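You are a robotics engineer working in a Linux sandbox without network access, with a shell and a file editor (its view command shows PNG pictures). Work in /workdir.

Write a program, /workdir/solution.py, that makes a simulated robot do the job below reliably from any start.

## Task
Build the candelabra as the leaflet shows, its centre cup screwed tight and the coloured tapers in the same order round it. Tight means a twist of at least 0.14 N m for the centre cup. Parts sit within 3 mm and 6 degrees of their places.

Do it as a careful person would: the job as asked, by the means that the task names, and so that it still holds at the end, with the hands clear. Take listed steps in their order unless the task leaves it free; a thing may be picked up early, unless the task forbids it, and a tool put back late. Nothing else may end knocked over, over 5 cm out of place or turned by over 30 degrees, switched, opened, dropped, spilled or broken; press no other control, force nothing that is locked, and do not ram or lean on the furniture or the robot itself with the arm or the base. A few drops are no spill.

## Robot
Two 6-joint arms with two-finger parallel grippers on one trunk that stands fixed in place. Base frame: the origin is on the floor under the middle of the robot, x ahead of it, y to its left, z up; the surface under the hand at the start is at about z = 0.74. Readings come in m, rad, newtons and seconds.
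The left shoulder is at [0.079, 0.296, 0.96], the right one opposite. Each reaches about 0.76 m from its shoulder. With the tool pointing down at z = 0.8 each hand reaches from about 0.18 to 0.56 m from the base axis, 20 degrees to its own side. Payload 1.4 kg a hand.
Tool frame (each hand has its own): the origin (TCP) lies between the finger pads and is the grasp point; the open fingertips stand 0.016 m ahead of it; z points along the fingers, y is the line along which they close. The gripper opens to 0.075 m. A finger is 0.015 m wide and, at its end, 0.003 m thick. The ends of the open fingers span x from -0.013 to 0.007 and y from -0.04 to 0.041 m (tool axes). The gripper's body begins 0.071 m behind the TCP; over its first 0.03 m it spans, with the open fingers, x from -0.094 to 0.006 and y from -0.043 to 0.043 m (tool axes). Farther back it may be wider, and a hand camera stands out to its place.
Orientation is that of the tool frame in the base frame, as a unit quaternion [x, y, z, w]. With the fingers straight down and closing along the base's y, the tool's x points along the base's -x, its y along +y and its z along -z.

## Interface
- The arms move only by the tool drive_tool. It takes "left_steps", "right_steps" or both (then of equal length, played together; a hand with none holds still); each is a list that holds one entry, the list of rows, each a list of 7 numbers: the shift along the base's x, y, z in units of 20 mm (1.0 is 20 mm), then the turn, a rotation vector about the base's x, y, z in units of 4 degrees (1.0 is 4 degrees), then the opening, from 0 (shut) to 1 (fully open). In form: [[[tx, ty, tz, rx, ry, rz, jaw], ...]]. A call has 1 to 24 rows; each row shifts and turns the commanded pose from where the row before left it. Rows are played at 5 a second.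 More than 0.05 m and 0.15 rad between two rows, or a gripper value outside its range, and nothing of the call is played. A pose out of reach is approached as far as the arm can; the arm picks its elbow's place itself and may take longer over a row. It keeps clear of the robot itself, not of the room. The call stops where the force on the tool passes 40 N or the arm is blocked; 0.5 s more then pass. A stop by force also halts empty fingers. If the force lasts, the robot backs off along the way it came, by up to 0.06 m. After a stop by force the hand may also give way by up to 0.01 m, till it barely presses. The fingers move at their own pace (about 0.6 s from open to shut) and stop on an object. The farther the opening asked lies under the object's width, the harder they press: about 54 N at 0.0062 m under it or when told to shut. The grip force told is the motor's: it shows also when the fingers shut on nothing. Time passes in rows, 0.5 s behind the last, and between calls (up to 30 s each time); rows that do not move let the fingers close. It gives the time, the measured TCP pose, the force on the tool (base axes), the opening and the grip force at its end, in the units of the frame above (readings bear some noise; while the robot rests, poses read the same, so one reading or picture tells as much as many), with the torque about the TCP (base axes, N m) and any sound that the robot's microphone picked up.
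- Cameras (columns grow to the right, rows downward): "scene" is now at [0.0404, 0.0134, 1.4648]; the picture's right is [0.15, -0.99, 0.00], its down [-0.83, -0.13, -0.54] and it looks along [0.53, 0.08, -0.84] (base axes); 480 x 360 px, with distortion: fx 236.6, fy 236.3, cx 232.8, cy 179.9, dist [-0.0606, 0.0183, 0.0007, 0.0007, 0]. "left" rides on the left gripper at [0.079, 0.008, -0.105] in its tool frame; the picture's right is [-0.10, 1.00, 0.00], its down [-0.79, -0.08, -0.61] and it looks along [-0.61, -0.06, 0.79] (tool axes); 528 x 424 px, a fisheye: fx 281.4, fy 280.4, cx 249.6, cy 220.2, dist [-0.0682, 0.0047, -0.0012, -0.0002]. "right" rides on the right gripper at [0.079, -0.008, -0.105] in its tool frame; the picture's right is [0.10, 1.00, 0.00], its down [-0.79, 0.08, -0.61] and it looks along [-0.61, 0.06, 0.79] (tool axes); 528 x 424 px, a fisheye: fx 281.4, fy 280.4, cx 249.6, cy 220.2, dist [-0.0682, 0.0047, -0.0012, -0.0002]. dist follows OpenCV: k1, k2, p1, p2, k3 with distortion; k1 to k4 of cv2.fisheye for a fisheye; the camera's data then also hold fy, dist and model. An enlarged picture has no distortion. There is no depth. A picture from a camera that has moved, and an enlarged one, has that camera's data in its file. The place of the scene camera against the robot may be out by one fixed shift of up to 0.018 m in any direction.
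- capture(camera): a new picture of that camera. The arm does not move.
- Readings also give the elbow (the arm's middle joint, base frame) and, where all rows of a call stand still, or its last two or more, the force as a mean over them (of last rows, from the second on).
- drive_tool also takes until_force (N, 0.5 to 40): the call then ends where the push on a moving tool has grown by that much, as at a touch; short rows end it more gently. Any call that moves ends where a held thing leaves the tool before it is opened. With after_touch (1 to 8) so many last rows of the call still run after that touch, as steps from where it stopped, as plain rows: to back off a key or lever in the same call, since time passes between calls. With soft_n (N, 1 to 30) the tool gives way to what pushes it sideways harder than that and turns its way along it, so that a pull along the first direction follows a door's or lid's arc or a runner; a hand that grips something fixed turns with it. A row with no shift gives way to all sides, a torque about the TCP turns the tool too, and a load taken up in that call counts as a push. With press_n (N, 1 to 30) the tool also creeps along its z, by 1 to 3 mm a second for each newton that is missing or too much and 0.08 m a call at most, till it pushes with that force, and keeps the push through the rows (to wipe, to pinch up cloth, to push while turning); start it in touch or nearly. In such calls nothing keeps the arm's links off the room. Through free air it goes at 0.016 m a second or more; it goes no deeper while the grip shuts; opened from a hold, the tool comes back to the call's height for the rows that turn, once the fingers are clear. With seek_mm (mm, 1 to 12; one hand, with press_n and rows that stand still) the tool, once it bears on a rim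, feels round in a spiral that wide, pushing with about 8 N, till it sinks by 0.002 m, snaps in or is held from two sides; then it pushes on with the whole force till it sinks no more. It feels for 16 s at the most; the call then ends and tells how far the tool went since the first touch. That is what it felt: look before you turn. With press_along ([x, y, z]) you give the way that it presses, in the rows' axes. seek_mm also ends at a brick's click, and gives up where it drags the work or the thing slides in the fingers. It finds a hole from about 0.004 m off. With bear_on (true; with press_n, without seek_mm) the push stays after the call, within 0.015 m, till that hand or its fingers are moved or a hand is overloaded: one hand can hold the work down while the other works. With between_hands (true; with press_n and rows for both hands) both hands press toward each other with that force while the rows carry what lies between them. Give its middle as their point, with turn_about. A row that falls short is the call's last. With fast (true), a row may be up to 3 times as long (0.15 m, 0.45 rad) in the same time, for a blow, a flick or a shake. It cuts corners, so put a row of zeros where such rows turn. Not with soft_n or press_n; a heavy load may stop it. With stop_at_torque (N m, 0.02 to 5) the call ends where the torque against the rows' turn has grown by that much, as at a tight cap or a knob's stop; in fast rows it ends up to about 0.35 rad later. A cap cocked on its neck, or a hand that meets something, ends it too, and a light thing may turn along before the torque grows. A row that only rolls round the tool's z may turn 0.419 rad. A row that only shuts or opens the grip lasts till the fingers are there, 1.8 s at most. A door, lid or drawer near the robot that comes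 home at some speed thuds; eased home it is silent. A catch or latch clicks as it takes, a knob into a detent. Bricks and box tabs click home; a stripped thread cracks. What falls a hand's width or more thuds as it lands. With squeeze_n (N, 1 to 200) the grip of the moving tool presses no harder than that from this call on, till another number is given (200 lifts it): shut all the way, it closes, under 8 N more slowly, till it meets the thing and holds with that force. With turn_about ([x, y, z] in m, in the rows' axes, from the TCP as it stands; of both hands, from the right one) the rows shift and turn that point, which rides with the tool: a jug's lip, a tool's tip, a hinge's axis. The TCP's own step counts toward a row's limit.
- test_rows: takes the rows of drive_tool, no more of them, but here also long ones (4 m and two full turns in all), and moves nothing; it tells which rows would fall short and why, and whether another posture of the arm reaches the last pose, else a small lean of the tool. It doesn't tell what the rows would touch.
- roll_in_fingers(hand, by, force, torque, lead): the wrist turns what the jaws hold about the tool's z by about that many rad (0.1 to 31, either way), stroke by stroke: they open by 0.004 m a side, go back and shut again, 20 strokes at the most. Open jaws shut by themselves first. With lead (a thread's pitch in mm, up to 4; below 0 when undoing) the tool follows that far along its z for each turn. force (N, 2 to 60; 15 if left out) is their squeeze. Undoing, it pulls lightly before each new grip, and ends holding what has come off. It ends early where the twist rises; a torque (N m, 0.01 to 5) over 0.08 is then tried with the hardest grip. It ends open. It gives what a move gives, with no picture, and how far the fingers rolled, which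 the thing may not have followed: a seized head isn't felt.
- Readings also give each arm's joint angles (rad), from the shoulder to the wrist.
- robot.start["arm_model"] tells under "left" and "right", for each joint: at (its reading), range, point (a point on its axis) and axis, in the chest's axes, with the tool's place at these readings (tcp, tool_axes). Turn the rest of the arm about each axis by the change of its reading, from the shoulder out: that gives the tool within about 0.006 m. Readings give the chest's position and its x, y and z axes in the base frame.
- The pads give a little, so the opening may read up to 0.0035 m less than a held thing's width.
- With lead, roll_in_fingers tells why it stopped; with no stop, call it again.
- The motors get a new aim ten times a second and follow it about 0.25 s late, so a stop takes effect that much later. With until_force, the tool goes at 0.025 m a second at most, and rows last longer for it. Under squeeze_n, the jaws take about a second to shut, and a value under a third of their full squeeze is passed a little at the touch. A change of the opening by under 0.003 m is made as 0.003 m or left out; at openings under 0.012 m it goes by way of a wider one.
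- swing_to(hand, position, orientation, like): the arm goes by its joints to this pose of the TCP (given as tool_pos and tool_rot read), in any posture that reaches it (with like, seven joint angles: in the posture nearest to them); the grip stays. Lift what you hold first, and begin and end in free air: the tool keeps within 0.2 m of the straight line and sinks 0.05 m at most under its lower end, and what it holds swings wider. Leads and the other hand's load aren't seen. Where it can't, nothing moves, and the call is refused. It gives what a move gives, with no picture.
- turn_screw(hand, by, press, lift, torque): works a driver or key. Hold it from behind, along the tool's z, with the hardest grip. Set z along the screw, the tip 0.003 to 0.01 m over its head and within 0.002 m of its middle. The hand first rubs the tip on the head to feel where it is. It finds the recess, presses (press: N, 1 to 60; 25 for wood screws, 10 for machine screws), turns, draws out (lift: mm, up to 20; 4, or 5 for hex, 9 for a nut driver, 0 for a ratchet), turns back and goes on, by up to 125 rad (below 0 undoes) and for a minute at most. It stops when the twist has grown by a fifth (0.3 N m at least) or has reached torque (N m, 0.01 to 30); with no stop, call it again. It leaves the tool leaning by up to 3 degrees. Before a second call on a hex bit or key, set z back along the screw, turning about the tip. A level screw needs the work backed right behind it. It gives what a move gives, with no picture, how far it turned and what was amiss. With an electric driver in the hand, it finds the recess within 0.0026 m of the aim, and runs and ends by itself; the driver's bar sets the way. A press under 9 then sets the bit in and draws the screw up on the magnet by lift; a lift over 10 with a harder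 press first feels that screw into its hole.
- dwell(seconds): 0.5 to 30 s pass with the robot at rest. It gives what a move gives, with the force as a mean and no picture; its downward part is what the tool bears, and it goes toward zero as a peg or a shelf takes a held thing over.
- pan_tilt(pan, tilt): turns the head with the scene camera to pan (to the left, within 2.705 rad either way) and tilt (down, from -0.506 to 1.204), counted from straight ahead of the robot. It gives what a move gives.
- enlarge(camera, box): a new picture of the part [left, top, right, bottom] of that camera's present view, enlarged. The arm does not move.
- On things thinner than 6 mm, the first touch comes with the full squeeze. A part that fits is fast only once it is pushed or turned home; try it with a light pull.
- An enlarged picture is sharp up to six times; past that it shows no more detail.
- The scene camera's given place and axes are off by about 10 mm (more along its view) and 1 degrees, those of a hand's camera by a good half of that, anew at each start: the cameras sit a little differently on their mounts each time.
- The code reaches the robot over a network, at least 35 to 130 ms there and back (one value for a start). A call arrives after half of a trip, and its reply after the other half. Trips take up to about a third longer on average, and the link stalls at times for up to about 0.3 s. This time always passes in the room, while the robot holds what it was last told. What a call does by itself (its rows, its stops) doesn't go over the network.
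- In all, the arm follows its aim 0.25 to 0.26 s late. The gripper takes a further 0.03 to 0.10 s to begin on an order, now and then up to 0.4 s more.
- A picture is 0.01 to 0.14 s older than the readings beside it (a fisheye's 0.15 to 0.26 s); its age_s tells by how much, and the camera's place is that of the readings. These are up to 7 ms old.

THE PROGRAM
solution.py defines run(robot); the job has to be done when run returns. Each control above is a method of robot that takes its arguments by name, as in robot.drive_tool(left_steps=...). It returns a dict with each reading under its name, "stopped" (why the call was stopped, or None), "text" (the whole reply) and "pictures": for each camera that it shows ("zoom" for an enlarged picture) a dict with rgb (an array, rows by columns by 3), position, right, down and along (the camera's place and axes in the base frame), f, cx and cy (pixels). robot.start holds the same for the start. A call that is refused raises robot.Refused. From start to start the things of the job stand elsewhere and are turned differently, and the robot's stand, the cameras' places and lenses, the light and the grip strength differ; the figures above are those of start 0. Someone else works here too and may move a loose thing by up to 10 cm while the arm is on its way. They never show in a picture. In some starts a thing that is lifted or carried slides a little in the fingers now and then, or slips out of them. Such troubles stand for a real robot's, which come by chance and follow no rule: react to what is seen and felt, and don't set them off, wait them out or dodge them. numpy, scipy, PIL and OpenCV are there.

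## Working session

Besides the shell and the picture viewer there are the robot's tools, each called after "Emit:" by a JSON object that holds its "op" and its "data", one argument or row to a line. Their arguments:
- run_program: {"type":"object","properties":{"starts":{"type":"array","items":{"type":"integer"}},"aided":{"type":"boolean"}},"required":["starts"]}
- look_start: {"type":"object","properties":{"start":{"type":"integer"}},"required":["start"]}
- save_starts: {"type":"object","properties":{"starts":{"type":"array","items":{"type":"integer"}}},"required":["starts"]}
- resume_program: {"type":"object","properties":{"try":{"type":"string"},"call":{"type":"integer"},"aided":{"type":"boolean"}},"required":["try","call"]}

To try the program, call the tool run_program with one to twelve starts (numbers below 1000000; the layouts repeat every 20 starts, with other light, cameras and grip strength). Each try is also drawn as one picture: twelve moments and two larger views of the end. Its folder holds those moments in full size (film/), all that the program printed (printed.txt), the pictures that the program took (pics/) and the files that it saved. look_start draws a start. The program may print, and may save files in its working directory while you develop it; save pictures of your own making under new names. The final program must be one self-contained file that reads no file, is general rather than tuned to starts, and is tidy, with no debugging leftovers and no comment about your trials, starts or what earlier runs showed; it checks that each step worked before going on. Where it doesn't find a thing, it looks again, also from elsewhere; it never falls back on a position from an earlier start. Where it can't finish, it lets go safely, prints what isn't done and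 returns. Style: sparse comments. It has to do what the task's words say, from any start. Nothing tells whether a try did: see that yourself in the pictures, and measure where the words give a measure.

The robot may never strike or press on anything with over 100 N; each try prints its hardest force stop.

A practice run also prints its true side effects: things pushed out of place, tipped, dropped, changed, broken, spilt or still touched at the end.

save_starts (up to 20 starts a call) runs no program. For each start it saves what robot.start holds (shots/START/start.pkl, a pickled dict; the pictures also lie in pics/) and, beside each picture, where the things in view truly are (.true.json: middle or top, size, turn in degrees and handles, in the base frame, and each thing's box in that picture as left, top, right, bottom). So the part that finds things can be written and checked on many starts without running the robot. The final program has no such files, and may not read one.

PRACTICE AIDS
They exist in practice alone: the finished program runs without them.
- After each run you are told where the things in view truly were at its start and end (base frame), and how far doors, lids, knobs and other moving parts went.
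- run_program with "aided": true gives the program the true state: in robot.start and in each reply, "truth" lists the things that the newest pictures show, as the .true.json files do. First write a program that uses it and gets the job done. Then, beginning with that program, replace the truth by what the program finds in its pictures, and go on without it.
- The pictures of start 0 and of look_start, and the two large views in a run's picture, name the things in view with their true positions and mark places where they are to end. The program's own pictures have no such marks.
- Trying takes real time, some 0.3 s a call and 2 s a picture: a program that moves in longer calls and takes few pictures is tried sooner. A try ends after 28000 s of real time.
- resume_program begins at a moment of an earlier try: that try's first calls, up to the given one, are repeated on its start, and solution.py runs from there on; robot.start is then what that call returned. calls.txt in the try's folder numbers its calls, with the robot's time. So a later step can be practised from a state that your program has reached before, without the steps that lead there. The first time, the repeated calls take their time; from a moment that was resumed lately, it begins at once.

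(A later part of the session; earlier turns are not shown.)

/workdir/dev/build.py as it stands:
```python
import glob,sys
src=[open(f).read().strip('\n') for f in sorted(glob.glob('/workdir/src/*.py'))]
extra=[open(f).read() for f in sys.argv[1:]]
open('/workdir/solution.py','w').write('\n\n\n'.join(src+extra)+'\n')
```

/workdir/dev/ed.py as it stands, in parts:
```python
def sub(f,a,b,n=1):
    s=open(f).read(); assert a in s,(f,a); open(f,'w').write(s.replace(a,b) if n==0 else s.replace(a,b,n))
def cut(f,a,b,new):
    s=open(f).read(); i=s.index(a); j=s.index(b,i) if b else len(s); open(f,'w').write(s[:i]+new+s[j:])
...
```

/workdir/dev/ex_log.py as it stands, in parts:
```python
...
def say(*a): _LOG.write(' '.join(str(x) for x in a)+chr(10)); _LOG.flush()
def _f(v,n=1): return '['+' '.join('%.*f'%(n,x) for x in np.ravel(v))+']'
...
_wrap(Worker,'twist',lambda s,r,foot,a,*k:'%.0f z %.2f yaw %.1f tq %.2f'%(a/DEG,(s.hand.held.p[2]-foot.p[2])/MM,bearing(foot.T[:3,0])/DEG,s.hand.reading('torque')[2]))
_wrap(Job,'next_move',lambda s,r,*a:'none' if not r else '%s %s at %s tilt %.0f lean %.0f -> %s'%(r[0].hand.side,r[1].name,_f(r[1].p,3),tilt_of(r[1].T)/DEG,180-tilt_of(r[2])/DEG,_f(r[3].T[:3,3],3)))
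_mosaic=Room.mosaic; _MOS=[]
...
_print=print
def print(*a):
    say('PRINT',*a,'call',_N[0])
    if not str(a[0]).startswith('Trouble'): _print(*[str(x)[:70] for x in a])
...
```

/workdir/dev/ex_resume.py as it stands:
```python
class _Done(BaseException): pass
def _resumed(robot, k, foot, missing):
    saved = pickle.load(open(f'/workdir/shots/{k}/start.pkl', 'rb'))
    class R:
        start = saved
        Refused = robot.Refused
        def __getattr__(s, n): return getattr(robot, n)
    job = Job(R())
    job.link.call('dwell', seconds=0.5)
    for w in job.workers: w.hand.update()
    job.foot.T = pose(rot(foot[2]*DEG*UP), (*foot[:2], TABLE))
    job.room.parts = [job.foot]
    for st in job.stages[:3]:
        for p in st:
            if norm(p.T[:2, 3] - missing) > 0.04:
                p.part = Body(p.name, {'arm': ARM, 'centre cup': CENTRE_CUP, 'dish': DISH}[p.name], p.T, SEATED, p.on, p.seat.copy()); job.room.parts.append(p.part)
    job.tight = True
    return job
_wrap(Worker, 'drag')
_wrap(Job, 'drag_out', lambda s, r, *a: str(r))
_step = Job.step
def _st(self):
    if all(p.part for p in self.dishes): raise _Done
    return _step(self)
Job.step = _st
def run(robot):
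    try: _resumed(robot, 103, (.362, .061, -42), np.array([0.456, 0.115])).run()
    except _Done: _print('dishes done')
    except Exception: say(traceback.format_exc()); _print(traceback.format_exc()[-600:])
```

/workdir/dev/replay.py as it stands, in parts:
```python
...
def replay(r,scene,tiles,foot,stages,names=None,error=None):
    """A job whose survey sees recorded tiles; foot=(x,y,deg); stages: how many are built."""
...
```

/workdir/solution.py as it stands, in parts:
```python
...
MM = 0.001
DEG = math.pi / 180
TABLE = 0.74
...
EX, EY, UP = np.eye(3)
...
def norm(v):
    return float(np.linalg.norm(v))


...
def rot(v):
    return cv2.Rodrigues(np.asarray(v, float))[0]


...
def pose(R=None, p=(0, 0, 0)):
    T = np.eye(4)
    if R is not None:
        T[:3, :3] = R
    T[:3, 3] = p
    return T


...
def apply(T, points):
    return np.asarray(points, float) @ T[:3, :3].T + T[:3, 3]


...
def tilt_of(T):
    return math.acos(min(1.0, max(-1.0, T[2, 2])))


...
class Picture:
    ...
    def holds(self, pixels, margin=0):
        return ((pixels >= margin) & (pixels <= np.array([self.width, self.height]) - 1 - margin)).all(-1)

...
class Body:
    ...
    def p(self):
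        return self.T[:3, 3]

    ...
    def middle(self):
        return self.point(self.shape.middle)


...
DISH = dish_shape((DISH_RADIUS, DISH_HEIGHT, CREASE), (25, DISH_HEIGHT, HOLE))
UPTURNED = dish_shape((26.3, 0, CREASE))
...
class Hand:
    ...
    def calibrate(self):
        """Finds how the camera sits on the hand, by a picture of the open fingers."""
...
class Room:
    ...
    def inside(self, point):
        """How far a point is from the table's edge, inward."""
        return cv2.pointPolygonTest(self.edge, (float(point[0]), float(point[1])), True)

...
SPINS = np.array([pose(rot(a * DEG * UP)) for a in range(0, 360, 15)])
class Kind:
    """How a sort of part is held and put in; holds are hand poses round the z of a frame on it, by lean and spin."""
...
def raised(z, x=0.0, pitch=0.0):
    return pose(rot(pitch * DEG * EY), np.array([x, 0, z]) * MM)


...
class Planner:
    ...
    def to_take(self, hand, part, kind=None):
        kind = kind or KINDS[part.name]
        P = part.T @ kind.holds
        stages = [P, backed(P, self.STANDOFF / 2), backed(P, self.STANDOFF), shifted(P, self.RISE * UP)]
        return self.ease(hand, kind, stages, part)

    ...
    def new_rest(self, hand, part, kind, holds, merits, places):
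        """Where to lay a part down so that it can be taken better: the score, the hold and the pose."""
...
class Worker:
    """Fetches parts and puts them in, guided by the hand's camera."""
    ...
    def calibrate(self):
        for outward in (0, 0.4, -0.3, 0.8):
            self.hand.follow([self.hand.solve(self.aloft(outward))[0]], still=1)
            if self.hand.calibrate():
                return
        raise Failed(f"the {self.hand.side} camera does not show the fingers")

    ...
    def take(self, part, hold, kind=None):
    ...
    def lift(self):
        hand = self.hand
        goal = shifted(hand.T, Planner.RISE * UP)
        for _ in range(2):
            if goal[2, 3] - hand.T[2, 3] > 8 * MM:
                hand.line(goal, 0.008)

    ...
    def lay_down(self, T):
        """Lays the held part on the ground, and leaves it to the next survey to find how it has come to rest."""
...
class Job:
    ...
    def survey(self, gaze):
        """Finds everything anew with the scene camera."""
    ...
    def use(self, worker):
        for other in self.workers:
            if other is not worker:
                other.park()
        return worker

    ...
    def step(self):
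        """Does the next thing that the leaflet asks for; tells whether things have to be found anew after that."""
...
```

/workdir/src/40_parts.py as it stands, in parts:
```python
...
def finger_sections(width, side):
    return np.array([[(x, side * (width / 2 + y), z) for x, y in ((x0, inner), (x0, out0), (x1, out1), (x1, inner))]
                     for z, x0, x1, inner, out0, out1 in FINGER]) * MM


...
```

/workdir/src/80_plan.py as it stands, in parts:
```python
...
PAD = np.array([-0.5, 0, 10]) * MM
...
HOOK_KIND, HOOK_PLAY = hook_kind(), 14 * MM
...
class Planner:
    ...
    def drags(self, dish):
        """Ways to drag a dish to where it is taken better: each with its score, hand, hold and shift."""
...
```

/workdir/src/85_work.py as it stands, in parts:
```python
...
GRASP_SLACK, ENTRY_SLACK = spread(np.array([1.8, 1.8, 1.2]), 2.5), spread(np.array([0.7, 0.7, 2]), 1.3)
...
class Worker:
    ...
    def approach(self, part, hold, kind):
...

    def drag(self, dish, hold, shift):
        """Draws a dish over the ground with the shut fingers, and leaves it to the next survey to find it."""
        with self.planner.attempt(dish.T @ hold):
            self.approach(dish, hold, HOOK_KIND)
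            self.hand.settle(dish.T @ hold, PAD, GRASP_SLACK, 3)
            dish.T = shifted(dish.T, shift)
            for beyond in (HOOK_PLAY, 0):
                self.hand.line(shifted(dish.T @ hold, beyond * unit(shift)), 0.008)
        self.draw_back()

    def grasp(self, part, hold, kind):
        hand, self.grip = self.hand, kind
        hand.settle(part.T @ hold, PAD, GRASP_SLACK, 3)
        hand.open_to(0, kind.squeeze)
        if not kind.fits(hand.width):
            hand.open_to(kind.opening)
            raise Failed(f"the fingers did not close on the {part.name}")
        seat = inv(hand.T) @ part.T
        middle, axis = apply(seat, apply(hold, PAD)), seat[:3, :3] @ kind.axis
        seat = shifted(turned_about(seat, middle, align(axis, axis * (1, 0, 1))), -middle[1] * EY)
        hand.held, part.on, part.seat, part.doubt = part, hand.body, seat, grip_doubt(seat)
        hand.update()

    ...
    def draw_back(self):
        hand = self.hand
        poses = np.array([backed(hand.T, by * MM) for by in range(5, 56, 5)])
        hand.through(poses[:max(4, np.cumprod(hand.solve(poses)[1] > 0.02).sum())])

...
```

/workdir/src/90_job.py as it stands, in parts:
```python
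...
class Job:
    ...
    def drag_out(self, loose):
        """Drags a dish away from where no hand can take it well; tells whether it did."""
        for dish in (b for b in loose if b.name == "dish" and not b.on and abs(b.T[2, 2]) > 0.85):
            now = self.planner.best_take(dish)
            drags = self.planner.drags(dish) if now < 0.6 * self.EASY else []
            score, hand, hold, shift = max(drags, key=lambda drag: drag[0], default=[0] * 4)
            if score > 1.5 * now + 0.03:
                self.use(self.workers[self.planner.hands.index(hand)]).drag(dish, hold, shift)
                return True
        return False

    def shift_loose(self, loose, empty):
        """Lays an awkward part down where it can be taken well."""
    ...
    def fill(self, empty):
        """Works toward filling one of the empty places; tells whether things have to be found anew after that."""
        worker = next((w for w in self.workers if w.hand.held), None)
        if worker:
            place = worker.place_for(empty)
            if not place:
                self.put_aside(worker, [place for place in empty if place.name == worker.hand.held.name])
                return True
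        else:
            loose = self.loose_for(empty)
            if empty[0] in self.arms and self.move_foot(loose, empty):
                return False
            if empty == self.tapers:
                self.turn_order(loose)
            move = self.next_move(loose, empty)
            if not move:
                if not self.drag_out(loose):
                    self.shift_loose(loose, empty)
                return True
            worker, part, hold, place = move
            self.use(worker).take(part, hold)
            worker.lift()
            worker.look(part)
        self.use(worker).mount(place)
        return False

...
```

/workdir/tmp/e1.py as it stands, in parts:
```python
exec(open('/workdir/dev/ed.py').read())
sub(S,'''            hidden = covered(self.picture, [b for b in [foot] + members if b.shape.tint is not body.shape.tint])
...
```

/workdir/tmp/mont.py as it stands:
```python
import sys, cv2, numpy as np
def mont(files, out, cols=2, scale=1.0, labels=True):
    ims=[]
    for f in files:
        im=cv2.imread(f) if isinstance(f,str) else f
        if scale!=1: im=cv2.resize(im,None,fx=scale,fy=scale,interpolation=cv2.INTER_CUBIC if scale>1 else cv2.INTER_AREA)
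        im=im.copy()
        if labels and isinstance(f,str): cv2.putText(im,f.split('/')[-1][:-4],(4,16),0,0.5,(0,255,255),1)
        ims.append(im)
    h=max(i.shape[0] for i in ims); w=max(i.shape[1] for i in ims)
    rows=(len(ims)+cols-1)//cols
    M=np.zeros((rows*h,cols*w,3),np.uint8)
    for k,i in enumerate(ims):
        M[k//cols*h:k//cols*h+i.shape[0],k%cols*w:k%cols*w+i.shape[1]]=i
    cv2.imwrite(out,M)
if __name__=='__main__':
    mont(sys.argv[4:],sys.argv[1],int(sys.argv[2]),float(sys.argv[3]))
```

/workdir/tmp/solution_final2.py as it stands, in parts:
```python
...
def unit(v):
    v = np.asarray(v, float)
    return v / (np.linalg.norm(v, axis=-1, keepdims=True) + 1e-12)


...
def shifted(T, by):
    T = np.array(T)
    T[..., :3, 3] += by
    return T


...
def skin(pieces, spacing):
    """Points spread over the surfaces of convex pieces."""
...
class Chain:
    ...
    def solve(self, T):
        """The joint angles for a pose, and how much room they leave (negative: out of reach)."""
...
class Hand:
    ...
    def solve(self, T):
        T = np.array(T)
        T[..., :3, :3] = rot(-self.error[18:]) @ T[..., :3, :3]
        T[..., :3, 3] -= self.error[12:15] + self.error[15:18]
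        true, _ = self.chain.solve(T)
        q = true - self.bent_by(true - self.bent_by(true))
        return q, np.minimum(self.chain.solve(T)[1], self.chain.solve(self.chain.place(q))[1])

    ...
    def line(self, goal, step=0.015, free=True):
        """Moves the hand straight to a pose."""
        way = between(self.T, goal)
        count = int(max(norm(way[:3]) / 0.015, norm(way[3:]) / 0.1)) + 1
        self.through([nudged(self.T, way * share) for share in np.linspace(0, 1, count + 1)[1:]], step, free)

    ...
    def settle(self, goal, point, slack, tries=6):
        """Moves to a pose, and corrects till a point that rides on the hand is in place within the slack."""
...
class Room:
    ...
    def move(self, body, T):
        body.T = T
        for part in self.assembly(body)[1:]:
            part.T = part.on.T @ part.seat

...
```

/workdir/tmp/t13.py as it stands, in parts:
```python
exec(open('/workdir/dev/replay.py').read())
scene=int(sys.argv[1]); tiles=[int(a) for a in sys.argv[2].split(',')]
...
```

View /workdir/tmp/a.png

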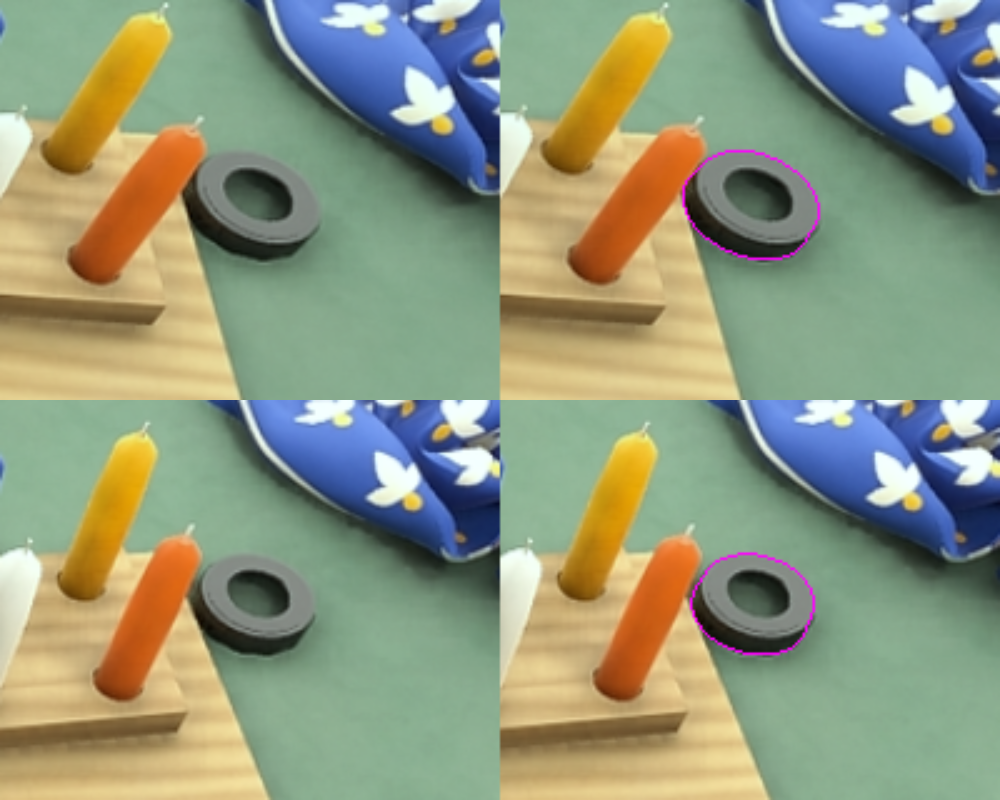

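```bash
cd /workdir && cat dev/ex_flip.py | head -30; cat > tmp/e2.py <<'EOF'
exec(open('/workdir/dev/ed.py').read())
sub(J,'''            if not move:
                if not self.drag_out(loose):
                    self.shift_loose(loose, empty)
                return True
''','''            if self.drag_out([move[1]] if move else loose):
                return True
            if not move:
                self.shift_loose(loose, empty)
                return True
''')
sub(J,"if now < 0.6 * self.EASY else []","if now < 0.4 * self.EASY else []")
cut(W,'    def drag(self, dish, hold, shift):','    def grasp(','''    def drag(self, dish, hold, shift):
        """Draws a dish over the ground with the shut fingers; if it is found in the same place, another hold is tried."""
        self.planner.spoilt.append(dish.T @ hold)
        self.approach(dish, hold, HOOK_KIND)
        self.hand.settle(dish.T @ hold, PAD, GRASP_SLACK, 3)
        dish.T = shifted(dish.T, shift)
        for beyond in (HOOK_PLAY, 0):
            self.hand.line(shifted(dish.T @ hold, beyond * unit(shift)), 0.008)
        self.draw_back()

''')
EOF
python3 tmp/e2.py; sed -n '/def drag_out/,/return False/p' src/90_job.py
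```

```text
def _flip_run(self):
    for w in self.workers: w.calibrate()
    g=self.GAZES[0]; self.survey(g)
    K=Kind(DISH, raised(0), [10.5], [45], 55, 73, 25); fp=self.planner.free_poses
    def tipped(hand,part):
        for T in fp(hand,part):
            for _ in range(2):
                R=rot(self.planner.random.uniform(0,6.3)*UP)@rot(113*DEG*EY)@SPINS[self.planner.random.integers(24),:3,:3]
                U=pose(R,apply(T,DISH.middle)-R@DISH.middle); yield shifted(U,(T[2,3]+.034-apply(U,DISH.hull)[:,2].min())*UP)
    done=[]
    for n in range(3):
        try:
            opts=[]; self.planner.free_poses=tipped
            for w in self.workers:
                for part in self.room.parts:
                    if part.shape is DISH and all(norm((part.p-p)[:2])>.07 for p in done):
                        m=self.planner.to_take(w.hand,part,K).ravel(); opts.append((m.max(),w,part,m))
            _,w,part,m=max(opts,key=lambda o:o[0]); best=np.argsort(-m)[:min(12,np.count_nonzero(m))]
            sc,hold,T=self.planner.new_rest(w.hand,part,K,K.holds.reshape(-1,4,4)[best],m[best],[])
            say('INVERT',sc,None if T is None else T[:3,3])
            if sc:
                self.use(w).take(part,hold,K); w.lift(); w.lay_down(T); done.append(T[:3,3])
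            self.survey(g)
        except Failed as e: print('Trouble',e); self.survey(g)
        say('DISHES',[(b.shape is UPTURNED,_f(b.p,3),round(b.match,2)) for b in self.room.parts if b.name=='dish'])
    self.planner.free_poses=fp
    for n in range(3):
        try:
            up=[b for b in self.room.parts if b.shape is UPTURNED]
    def drag_out(self, loose):
        """Drags a dish away from where no hand can take it well; tells whether it did."""
        for dish in (b for b in loose if b.name == "dish" and not b.on and abs(b.T[2, 2]) > 0.85):
            now = self.planner.best_take(dish)
            drags = self.planner.drags(dish) if now < 0.4 * self.EASY else []
            score, hand, hold, shift = max(drags, key=lambda drag: drag[0], default=[0] * 4)
            if score > 1.5 * now + 0.03:
                self.use(self.workers[self.planner.hands.index(hand)]).drag(dish, hold, shift)
                return True
        return False
```

```bash
cd /workdir && cat > dev/ex_stage.py <<'EOF'
def _loose(job):
    d=[b for b in job.room.parts if b.name=='dish' and not b.on]
    say('LOOSE',[(b.shape is UPTURNED,_f(b.middle(),3),'tilt %.0f'%(tilt_of(b.T)/DEG),round(b.match,2)) for b in d]); return d[0]
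_drag=Worker.drag
def _d(self,dish,hold,shift): say('DRAG',self.hand.side,_f(shift,3),'z',_f((dish.T@hold)[:3,2],2)); return _drag(self,dish,hold,shift)
Worker.drag=_d
def _stage(job):
    pl=job.planner; g=job.GAZES[0]
    for w in job.workers: w.calibrate()
    job.survey(g); _loose(job); job.step(); job.survey(g); part=_loose(job)
    K=Kind(DISH, raised(0), [10.5], [45], 55, 73, 25); fp=pl.free_poses
    def tipped(hand,part,holds):
        for T in fp(hand,part,holds):
            if not 0.19<norm((T[:3,3]-job.foot.p)[:2])<0.24 or job.room.inside(T[:3,3])<.1 or T[2,3]>TABLE+2*MM: continue
            for _ in range(12):
                R=rot(pl.random.uniform(0,6.3)*UP)@rot(113*DEG*EY)@SPINS[pl.random.integers(24),:3,:3]
                U=pose(R,apply(T,DISH.middle)-R@DISH.middle); yield shifted(U,(T[2,3]+.03-apply(U,DISH.hull)[:,2].min())*UP)
    pl.free_poses=tipped; opts=[]
    for w in job.workers:
        m=pl.to_take(w.hand,part,K).ravel(); best=np.argsort(-m)[:min(12,np.count_nonzero(m))]
        if len(best): opts.append((*pl.new_rest(w.hand,part,K,K.holds.reshape(-1,4,4)[best],m[best],[]),w))
    pl.free_poses=fp
    sc,hold,T,w=max(opts,key=lambda o:o[0]); say('INVERT',sc,None if T is None else T[:3,3])
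    if sc:
        job.use(w).take(part,hold,K); w.lift(); w.lay_down(T); job.survey(g)
    bt=pl.best_take
    for n in range(3):
        part=_loose(job)
        if bt(part)<0.1: break
        pl.best_take=lambda p,shift=0*UP: math.exp(-25*abs(norm((p.middle()+shift-job.foot.p)[:2])-0.125))*(1.2-bt(p,shift))
        ways=[d for d in pl.drags(part)]; pl.best_take=bt
        sc,hand,hold,shift=max(ways,key=lambda d:d[0]); say('FORCED',sc)
        job.use(job.workers[pl.hands.index(hand)]).drag(part,hold,shift); job.survey(g)
    _loose(job)
_sv2=Job.survey
def _sv3(self,g):
    _sv2(self,g); say('   loose',[(b.shape is UPTURNED,_f(b.middle(),3),'tilt %.0f'%(tilt_of(b.T)/DEG)) for b in self.room.parts if b.name=='dish' and not b.on])
Job.survey=_sv3
def run(robot):
    try:
        job=_resumed(robot, 103, (.362, .061, -42), np.array([0.456, 0.115]))
        try: _stage(job)
        except Failed as e: say('STAGE FAILED',e)
        job.run()
    except _Done: _print('dishes done')
    except Exception: say(traceback.format_exc()); _print(traceback.format_exc()[-600:])
EOF
python3 dev/build.py dev/ex_log.py dev/ex_resume.py dev/ex_stage.py && python3 -c "
import ast;ast.parse(open('solution.py').read())"
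```

```text
(no output)
```

Emit:
{"op": "resume_program", "data": {
  "try": "030_start103",
  "call": 502
}}

```text
start 103: the program ran to its end; ended at 935 s after 132 calls; force stops 0; side effects: none; picture: runs/035_start103/film.png
truly, at the start (base frame, m): candelabra foot middle [0.516, 0.082, 0.794], turned -45.0 degrees; candelabra arm middle [0.341, 0.357, 0.78], turned 90.0 degrees; candelabra arm middle [0.393, 0.357, 0.78], turned 90.0 degrees; candelabra arm middle [0.445, 0.357, 0.78], turned 90.0 degrees; candelabra arm middle [0.497, 0.357, 0.78], turned 90.0 degrees; candelabra arm middle [0.603, 0.405, 0.765], turned -83.0 degrees; drip dish middle [0.341, -0.136, 0.754], turned -5.0 degrees; blue taper middle [0.558, -0.276, 0.807], turned -93.0 degrees; drip dish middle [0.338, -0.263, 0.754], turned -93.0 degrees; teal taper middle [0.502, -0.205, 0.807], turned -93.0 degrees; drip dish middle [0.333, -0.348, 0.754], turned -93.0 degrees; yellow taper middle [0.554, -0.344, 0.807], turned -93.0 degrees; drip dish middle [0.428, -0.183, 0.754], turned -93.0 degrees; orange taper middle [0.494, -0.34, 0.807], turned -93.0 degrees; drip dish middle [0.423, -0.268, 0.754], turned -93.0 degrees; pink taper middle [0.562, -0.208, 0.807], turned -93.0 degrees
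truly, at the end (base frame, m): candelabra foot middle [0.362, 0.061, 0.794], turned -42.0 degrees; candelabra arm middle [0.41, 0.114, 0.839], turned 48.0 degrees; candelabra arm middle [0.355, -0.01, 0.839], turned -96.0 degrees; candelabra arm middle [0.427, 0.033, 0.839], turned -24.0 degrees; candelabra arm middle [0.326, 0.123, 0.839], turned 120.0 degrees; candelabra arm middle [0.293, 0.046, 0.839], turned -168.0 degrees; drip dish middle [0.435, 0.142, 0.858], turned 170.0 degrees; blue taper middle [0.558, -0.276, 0.807], turned -93.0 degrees; drip dish middle [0.255, 0.037, 0.858], turned -126.0 degrees; teal taper middle [0.502, -0.205, 0.807], turned -93.0 degrees; drip dish middle [0.352, -0.047, 0.858], turned -143.0 degrees; yellow taper middle [0.554, -0.344, 0.807], turned -93.0 degrees; drip dish middle [0.361, 0.062, 0.887], turned -61.0 degrees; orange taper middle [0.494, -0.34, 0.807], turned -93.0 degrees; drip dish middle [0.307, 0.155, 0.858], turned 24.0 degrees; pink taper middle [0.562, -0.208, 0.807], turned -93.0 degrees
dishes done
```

```bash
cd /workdir && cp tmp/solution_final2.py solution.py; d=$(ls -d runs/*_start103* | tail -1); echo $d; grep -v "^   #\|^   above\|^   route\|^   lower\|LOOK.* ok arm" $d/log.txt | cut -c1-150 | head -90
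```

```text
runs/035_start103
SURVEY call 16 found 19 members 11 foot [0.376 0.073 0.740] -23  6s ['yellow', 'orange', 'pink', 'blue', 'teal']
   loose [(False, '[0.324 -0.044 0.746]', 'tilt 0')]
LOOSE [(False, '[0.324 -0.044 0.746]', 'tilt 0', np.float64(0.68))]
   next_move left dish at [0.324 -0.044 0.740] tilt 0 lean 30 -> [0.447 0.155 0.852]
DRAG right [-0.006 -0.034 0.000] z [-0.20 0.64 -0.74]
>> drag dish   call 16
LOOK #18 ok dish moved [14.3 -7.8 -3.0] [-1.2 -0.9 -2.4] di0.69/290 ar0.60/15 bo0.65/13 ar0.00/0 fo0.56/228 0.3s
LOOK #20 ok dish moved [1.2 0.8 0.4] [0.1 -0.9 -0.3] di0.66/253 ar0.00/0 bo0.40/4 ar0.00/0 di0.00/0 0.2s
   drag_out True
SURVEY call 32 found 19 members 11 foot [0.377 0.073 0.740] -23  4s ['yellow', 'orange', 'pink', 'blue', 'teal']
   loose [(False, '[0.320 -0.082 0.746]', 'tilt 0')]
LOOSE [(False, '[0.320 -0.082 0.746]', 'tilt 0', np.float64(0.65))]
INVERT 0 None
LOOSE [(False, '[0.320 -0.082 0.746]', 'tilt 0', np.float64(0.65))]
FORCED 0.8042082959902936
DRAG right [0.006 0.034 0.000] z [0.15 0.66 -0.74]
>> drag dish   call 32
LOOK #34 ok dish moved [1.3 1.2 -4.9] [-0.7 -1.2 0.3] di0.71/280 bo0.67/31 ar0.00/0 ar0.00/0 fo0.31/105 0.2s
LOOK #36 ok dish moved [1.2 0.5 -0.4] [0.1 -0.3 -0.1] di0.65/255 bo0.64/24 ar0.00/0 ar0.00/0 fo0.33/59 0.2s
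SURVEY call 50 found 19 members 11 foot [0.377 0.073 0.740] -23  4s ['yellow', 'orange', 'pink', 'blue', 'teal']
   loose [(False, '[0.312 -0.061 0.746]', 'tilt 0')]
LOOSE [(False, '[0.312 -0.061 0.746]', 'tilt 0', np.float64(0.69))]
FORCED 0.6232148115735183
DRAG right [0.090 0.000 0.000] z [0.20 0.64 -0.74]
>> drag dish   call 50
LOOK #52 ok dish moved [-5.5 4.7 -1.4] [-0.3 -2.0 -1.5] di0.73/262 bo0.72/35 ar0.74/34 ar0.00/0 di0.00/0 0.3s
>> ease_off call 53
STAGE FAILED the right arm was stopped: out of reach
SURVEY call 66 found 19 members 11 foot [0.376 0.073 0.740] -23  4s ['yellow', 'orange', 'pink', 'blue', 'teal']
   loose [(False, '[0.312 -0.061 0.746]', 'tilt 0')]
   next_move left dish at [0.312 -0.061 0.739] tilt 0 lean 30 -> [0.448 0.155 0.852]
   drag_out False
>> take dish  call 66
LOOK #69 ok dish moved [-29.7 -0.4 -19.8] [-2.3 -1.5 0.4] di0.76/341 bo0.64/21 ar0.15/57 ar0.00/0 di0.23/159 0.4s
>> ease_off call 70
PRINT Trouble: the left arm was stopped: out of reach. call 71
SURVEY call 79 found 19 members 11 foot [0.377 0.073 0.740] -23  7s ['yellow', 'orange', 'pink', 'blue', 'teal']
   loose [(False, '[0.312 -0.061 0.746]', 'tilt 0')]
   next_move left dish at [0.312 -0.061 0.739] tilt 0 lean 0 -> [0.448 0.155 0.853]
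   drag_out False
>> take dish  call 79
LOOK #82 ok dish moved [-0.9 3.2 1.0] [-1.2 0.3 -0.5] di0.67/265 bo0.73/21 ar0.54/52 ar0.00/0 di0.37/123 0.2s
LOOK #84 ok dish moved [-0.6 -2.1 -0.6] [-0.2 0.2 0.1] di0.71/295 bo0.00/0 ar0.50/9 ar0.00/0 di0.41/36 0.2s
LOOK #88 ok dish moved [-0.3 0.2 -0.5] [-0.4 -0.4 0.0] held [-0.3 0.2 -0.5] [-0.4 -0.4 0.0] di0.57/274 ar0.00/0 bo0.00/0 ar0.00/0 di0.25/24 0.5s
>> mount dish call 88
   wiggle to 13.4: [-3.4 2.1 20.3] [0.7 0.9 -0.0] C
LOOK #131 ok dish moved [0.4 -0.1 -0.3] [-0.4 1.6 -0.1] di0.73/464 ar0.81/313 bo0.60/418 ar0.34/26 ar0.83/78 0.8s
   mount RESULT dish ok [0.0 -0.6 -0.1 -0.6 0.3 -0.1]
```

```bash
cd /workdir && grep -n -B3 -A1 "ease_off" runs/035_start103/log.txt | cut -c1-520;  grep -n -B2 "ease_off" runs/034_start103/log.txt | cut -c1-520; grep -n "out of reach" runs/0{30,26,28,29}_start*/printed.txt | cut -d: -f1 | uniq -c
```

```text
58-   #51 drive_tool t=820.1 r n=18 F=[0.4 -0.5 1.2] w=0.0  
59-LOOK #52 ok dish moved [-5.5 4.7 -1.4] [-0.3 -2.0 -1.5] di0.73/262 bo0.72/35 ar0.74/34 ar0.00/0 di0.00/0 0.3s
60-   #53 drive_tool t=821.3 r n=4 F=[0.1 -0.3 -0.4] w=0.0  ["right hand out of reach, approached as far as the arm can: row 1 (row 1: the arm would meet the robot's body; short by 0.014 m and 0.017 rad)"]
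61:>> ease_off call 53
62-   #54 swing_to t=822.1 r n=0 F=[0.5 -0.2 -0.9] w=0.0  
--
77-   #68 drive_tool t=850.5 l n=10 F=[-0.4 2.1 0.2] w=73.3  ["left hand out of reach, approached as far as the arm can: row 9 (row 9: the arm would meet the robot's body; short by 0.026 m and 0.052 rad)"]
78-LOOK #69 ok dish moved [-29.7 -0.4 -19.8] [-2.3 -1.5 0.4] di0.76/341 bo0.64/21 ar0.15/57 ar0.00/0 di0.23/159 0.4s
79-   #70 drive_tool t=851.8 l n=6 F=[0.6 0.0 1.1] w=73.3  ["left hand out of reach, approached as far as the arm can: row 1 (row 1: the arm would meet the robot's body; short by 0.015 m and 0.017 rad)"]
80:>> ease_off call 70
81-   #71 swing_to t=852.6 l n=0 F=[-0.4 0.7 0.0] w=73.3  
16-LOOK #19 ok dish moved [-29.1 0.6 -19.5] [-2.1 -1.3 -0.2] di0.72/304 ar0.23/97 bo0.00/0 ar0.00/0 fo0.61/94 0.5s
17-   #20 drive_tool t=775.9 l n=4 F=[0.4 -1.0 0.0] w=73.3  ["left hand out of reach, approached as far as the arm can: row 3 (row 3: the arm would meet the robot's body; short by 0.013 m and 0.017 rad)"]
18:>> ease_off call 20
     14 runs/030_start103/printed.txt
      1 runs/026_start97/printed.txt
```

```bash
cd /workdir && python3 - <<'EOF'
s=open('dev/ex_stage.py').read()
s=s.replace("            if not 0.19<norm((T[:3,3]-job.foot.p)[:2])<0.24 or job.room.inside(T[:3,3])<.1 or T[2,3]>TABLE+2*MM: continue\n            for _ in range(12):","            if job.room.inside(T[:3,3])<.1: continue\n            for _ in range(4):")
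s=s.replace("    K=Kind(DISH, raised(0), [10.5], [45], 55, 73, 25)","    K=Kind(DISH, raised(0), [10.5], [45, 30], 55, 73, 25)")
s=s.replace("""    bt=pl.best_take
    for n in range(3):
        part=_loose(job)
        if bt(part)<0.1: break
        pl.best_take=lambda p,shift=0*UP: math.exp(-25*abs(norm((p.middle()+shift-job.foot.p)[:2])-0.125))*(1.2-bt(p,shift))
""","""    bt=pl.best_take
    for n in range(2):
        part=_loose(job)
        pl.best_take=lambda p,shift=0*UP: 5*norm(shift)*(0.2+bt(p,shift))
""")
s=s.replace("        job.run()\n","")
open('dev/ex_stage.py','w').write(s)
EOF
cat > tmp/t14.py <<'EOF'
exec(open('/workdir/dev/replay.py').read())
job=replay('030_start103',10,[544,545,546,547,548,549],(.362,.061,-42),3)
far=max(job.dishes[:5],key=lambda p:p.T[1,3]+p.T[0,3]); job.room.parts.remove(far.part); far.part=None
job.survey((0.1,.95)); pl=job.planner
part=[b for b in job.room.parts if b.name=='dish' and not b.on][0]
for w in job.workers: w.hand.q=w.hand.solve(w.home)[0]; w.hand.body.T=w.home.copy()
for xy in ((.32,-.082),(.33,-.12),(.38,-.11)):
    part.T[:2,3]=xy
    K=Kind(DISH, raised(0), [10.5], [45, 30], 55, 73, 25); fp=pl.free_poses
    def tipped(hand,part,holds):
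        for T in fp(hand,part,holds):
            if job.room.inside(T[:3,3])<.1: continue
            for _ in range(4):
                R=rot(pl.random.uniform(0,6.3)*UP)@rot(113*DEG*EY)@SPINS[pl.random.integers(24),:3,:3]
                U=pose(R,apply(T,DISH.middle)-R@DISH.middle); yield shifted(U,(T[2,3]+.03-apply(U,DISH.hull)[:,2].min())*UP)
    pl.free_poses=tipped
    for w in job.workers:
        m=pl.to_take(w.hand,part,K).ravel(); best=np.argsort(-m)[:min(12,np.count_nonzero(m))]
        if len(best): r=pl.new_rest(w.hand,part,K,K.holds.reshape(-1,4,4)[best],m[best],[]); print(xy,w.hand.side,m.max(),r[0],r[2] is not None and r[2][:3,3])
    pl.free_poses=fp
EOF
timeout 100 python3 tmp/t14.py
```

```text
(0.32, -0.082) left 0.008875374099490485 0 False
(0.32, -0.082) right 0.6766432552259921 0.3418725227011284 [ 0.4083 -0.303   0.8081]
(0.33, -0.12) left 0.21505954125579171 0 False
(0.33, -0.12) right 0.7052962097507519 0.3473350153125205 [ 0.4426 -0.3062  0.8081]
(0.38, -0.11) right 0.6787720104626385 0.29330541480708583 [ 0.3662 -0.2926  0.8081]
```

```bash
cd /workdir && python3 dev/build.py dev/ex_log.py dev/ex_resume.py dev/ex_stage.py && python3 -c "
import ast;ast.parse(open('solution.py').read())"
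```

```text
(no output)
```

Emit:
{"op": "resume_program", "data": {
  "try": "030_start103",
  "call": 502
}}

```text
start 103: the program ran to its end; ended at 841 s after 65 calls; force stops 0; side effects: none; picture: runs/036_start103/film.png
truly, at the start (base frame, m): candelabra foot middle [0.516, 0.082, 0.794], turned -45.0 degrees; candelabra arm middle [0.341, 0.357, 0.78], turned 90.0 degrees; candelabra arm middle [0.393, 0.357, 0.78], turned 90.0 degrees; candelabra arm middle [0.445, 0.357, 0.78], turned 90.0 degrees; candelabra arm middle [0.497, 0.357, 0.78], turned 90.0 degrees; candelabra arm middle [0.603, 0.405, 0.765], turned -83.0 degrees; drip dish middle [0.341, -0.136, 0.754], turned -5.0 degrees; blue taper middle [0.558, -0.276, 0.807], turned -93.0 degrees; drip dish middle [0.338, -0.263, 0.754], turned -93.0 degrees; teal taper middle [0.502, -0.205, 0.807], turned -93.0 degrees; drip dish middle [0.333, -0.348, 0.754], turned -93.0 degrees; yellow taper middle [0.554, -0.344, 0.807], turned -93.0 degrees; drip dish middle [0.428, -0.183, 0.754], turned -93.0 degrees; orange taper middle [0.494, -0.34, 0.807], turned -93.0 degrees; drip dish middle [0.423, -0.268, 0.754], turned -93.0 degrees; pink taper middle [0.562, -0.208, 0.807], turned -93.0 degrees
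truly, at the end (base frame, m): candelabra foot middle [0.362, 0.061, 0.794], turned -42.0 degrees; candelabra arm middle [0.41, 0.114, 0.839], turned 48.0 degrees; candelabra arm middle [0.355, -0.01, 0.839], turned -96.0 degrees; candelabra arm middle [0.427, 0.033, 0.839], turned -24.0 degrees; candelabra arm middle [0.326, 0.123, 0.839], turned 120.0 degrees; candelabra arm middle [0.293, 0.046, 0.839], turned -168.0 degrees; drip dish middle [0.414, -0.098, 0.746], turned -16.0 degrees; blue taper middle [0.558, -0.276, 0.807], turned -93.0 degrees; drip dish middle [0.255, 0.037, 0.858], turned -126.0 degrees; teal taper middle [0.502, -0.205, 0.807], turned -93.0 degrees; drip dish middle [0.352, -0.047, 0.858], turned -143.0 degrees; yellow taper middle [0.554, -0.344, 0.807], turned -93.0 degrees; drip dish middle [0.361, 0.062, 0.887], turned -61.0 degrees; orange taper middle [0.494, -0.34, 0.807], turned -93.0 degrees; drip dish middle [0.307, 0.155, 0.858], turned 24.0 degrees; pink taper middle [0.562, -0.208, 0.807], turned -93.0 degrees
```

```bash
cd /workdir && cp tmp/solution_final2.py solution.py; d=$(ls -d runs/*_start103* | tail -1); echo $d; grep -v "^   #\|^   above\|^   route\|^   lower\|LOOK.* ok arm\|^SURVEY" $d/log.txt | cut -c1-150 | head -60; tail -32 $d/log.txt | grep "drive_tool" | cut -c1-120
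```

```text
runs/036_start103
   loose [(False, '[0.324 -0.044 0.746]', 'tilt 0')]
LOOSE [(False, '[0.324 -0.044 0.746]', 'tilt 0', np.float64(0.67))]
   next_move left dish at [0.324 -0.044 0.739] tilt 0 lean 30 -> [0.447 0.155 0.852]
DRAG right [-0.006 -0.034 0.000] z [-0.20 0.64 -0.74]
>> drag dish   call 16
LOOK #18 ok dish moved [14.9 -7.9 -3.0] [-1.1 -0.8 -2.3] di0.70/290 ar0.56/15 bo0.68/15 ar0.00/0 fo0.57/237 0.4s
LOOK #20 ok dish moved [0.8 1.0 0.4] [-0.1 -0.8 -0.4] di0.66/253 ar0.00/0 bo0.00/0 ar0.00/0 di0.00/0 0.2s
   drag_out True
   loose [(False, '[0.322 -0.076 0.745]', 'tilt 0')]
LOOSE [(False, '[0.322 -0.076 0.745]', 'tilt 0', np.float64(0.65))]
INVERT 0 None
LOOSE [(False, '[0.322 -0.076 0.745]', 'tilt 0', np.float64(0.65))]
FORCED 0.18775060748287026
DRAG right [0.060 0.000 0.000] z [0.01 0.75 -0.66]
>> drag dish   call 34
LOOK #36 ok dish moved [-2.0 2.0 -3.4] [1.2 -0.5 -0.3] di0.71/203 bo0.78/46 ar0.66/71 ar0.66/83 di0.00/0 0.6s
LOOK #38 ok dish moved [0.8 1.4 0.4] [0.0 0.1 0.3] di0.69/196 bo0.73/28 ar0.59/34 di0.00/0 ar0.67/57 0.3s
   loose [(False, '[0.376 -0.070 0.746]', 'tilt 1')]
LOOSE [(False, '[0.376 -0.070 0.746]', 'tilt 1', np.float64(0.65))]
FORCED 0.20519205211290684
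DRAG right [0.056 -0.021 0.000] z [0.49 0.46 -0.74]
>> drag dish   call 50
LOOK #52 ok dish moved [-1.3 2.8 -2.8] [-0.4 -0.3 -0.4] di0.70/262 bo0.84/122 ar0.00/0 di0.00/0 ar0.00/0 0.2s
LOOK #54 ok dish moved [0.9 -0.7 0.6] [0.2 -0.0 0.1] di0.73/237 bo0.45/51 ar0.00/0 di0.00/0 ar0.00/0 0.2s
   loose [(False, '[0.430 -0.084 0.746]', 'tilt 1')]
LOOSE [(False, '[0.430 -0.084 0.746]', 'tilt 1', np.float64(0.67))]
   #35 drive_tool t=796.8 r n=19 F=[-0.5 -0.9 0.2] w=0.0  
   #37 drive_tool t=798.8 r n=4 F=[0.7 -1.1 1.0] w=0.0  
   #39 drive_tool t=800.6 r n=4 F=[-1.2 0.6 1.8] w=0.0  
   #40 drive_tool t=801.6 r n=2 F=[-1.0 -0.1 0.1] w=0.0  
   #41 drive_tool t=804.4 r n=11 F=[-1.5 -0.1 1.6] w=0.0  
   #42 drive_tool t=805.6 r n=3 F=[1.1 0.3 0.3] w=0.0  
   #43 drive_tool t=807.2 r n=5 F=[0.6 0.6 -1.4] w=0.0  
   #44 drive_tool t=812.9 r n=22 F=[0.8 1.1 -1.6] w=0.0  
   #51 drive_tool t=826.8 r n=19 F=[0.1 -0.1 0.5] w=0.0  
   #53 drive_tool t=828.5 r n=4 F=[-0.9 -1.5 2.1] w=0.0  
   #55 drive_tool t=830.1 r n=4 F=[-1.8 -1.3 1.1] w=0.0  
   #56 drive_tool t=832.9 r n=11 F=[-1.3 -0.4 2.3] w=0.0  
   #57 drive_tool t=834.1 r n=3 F=[0.5 0.7 -0.9] w=0.0  
   #58 drive_tool t=835.7 r n=5 F=[-0.1 1.0 -0.7] w=0.0  
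   #59 drive_tool t=840.4 r n=19 F=[0.4 0.9 -0.4] w=0.0  
```

```bash
cd /workdir && cat > tmp/t15.py <<'EOF'
exec(open('/workdir/dev/devlib.py').read())
pts=np.vstack([skin([np.vstack(p) for p in zip(finger_sections(0,s),finger_sections(0,s)[1:])][:3],0.7*MM) for s in (-1,1)])
H=HOOK_KIND.holds.reshape(30,24,4,4)[:,0].reshape(6,5,4,4)
for lean,row in zip(range(-30,46,15),H):
    out=[]
    for T in row:
        p=apply(T,pts)/MM; band=p[(p[:,2]>10.6)&(p[:,2]<12.4)]
        c=(band[:,:2].max(0)+band[:,:2].min(0))/2
        out.append('%4.1f/%4.1f'%(np.hypot(*band[:,:2].T).max(),np.hypot(*(band[:,:2]-c).T).max()))
    print(lean,out)
EOF
python3 tmp/t15.py
```

```text
-30 ['51.8/30.8', '31.0/19.4', '23.3/15.3', '31.0/19.4', '51.8/30.8']
-15 ['26.9/17.3', '17.2/12.2', '14.4/10.7', '17.2/12.2', '26.9/17.3']
0 ['15.4/11.7', '12.5/10.0', '12.0/ 9.7', '12.5/10.0', '15.4/11.7']
15 ['10.5/10.3', ' 9.0/ 9.0', ' 8.9/ 8.8', ' 9.0/ 9.0', '10.5/10.3']
30 ['12.8/10.7', '10.0/ 9.3', ' 9.1/ 8.8', '10.0/ 9.3', '12.8/10.7']
45 ['16.8/12.4', '12.8/10.7', '11.5/ 9.9', '12.8/10.7', '16.8/12.4']
```

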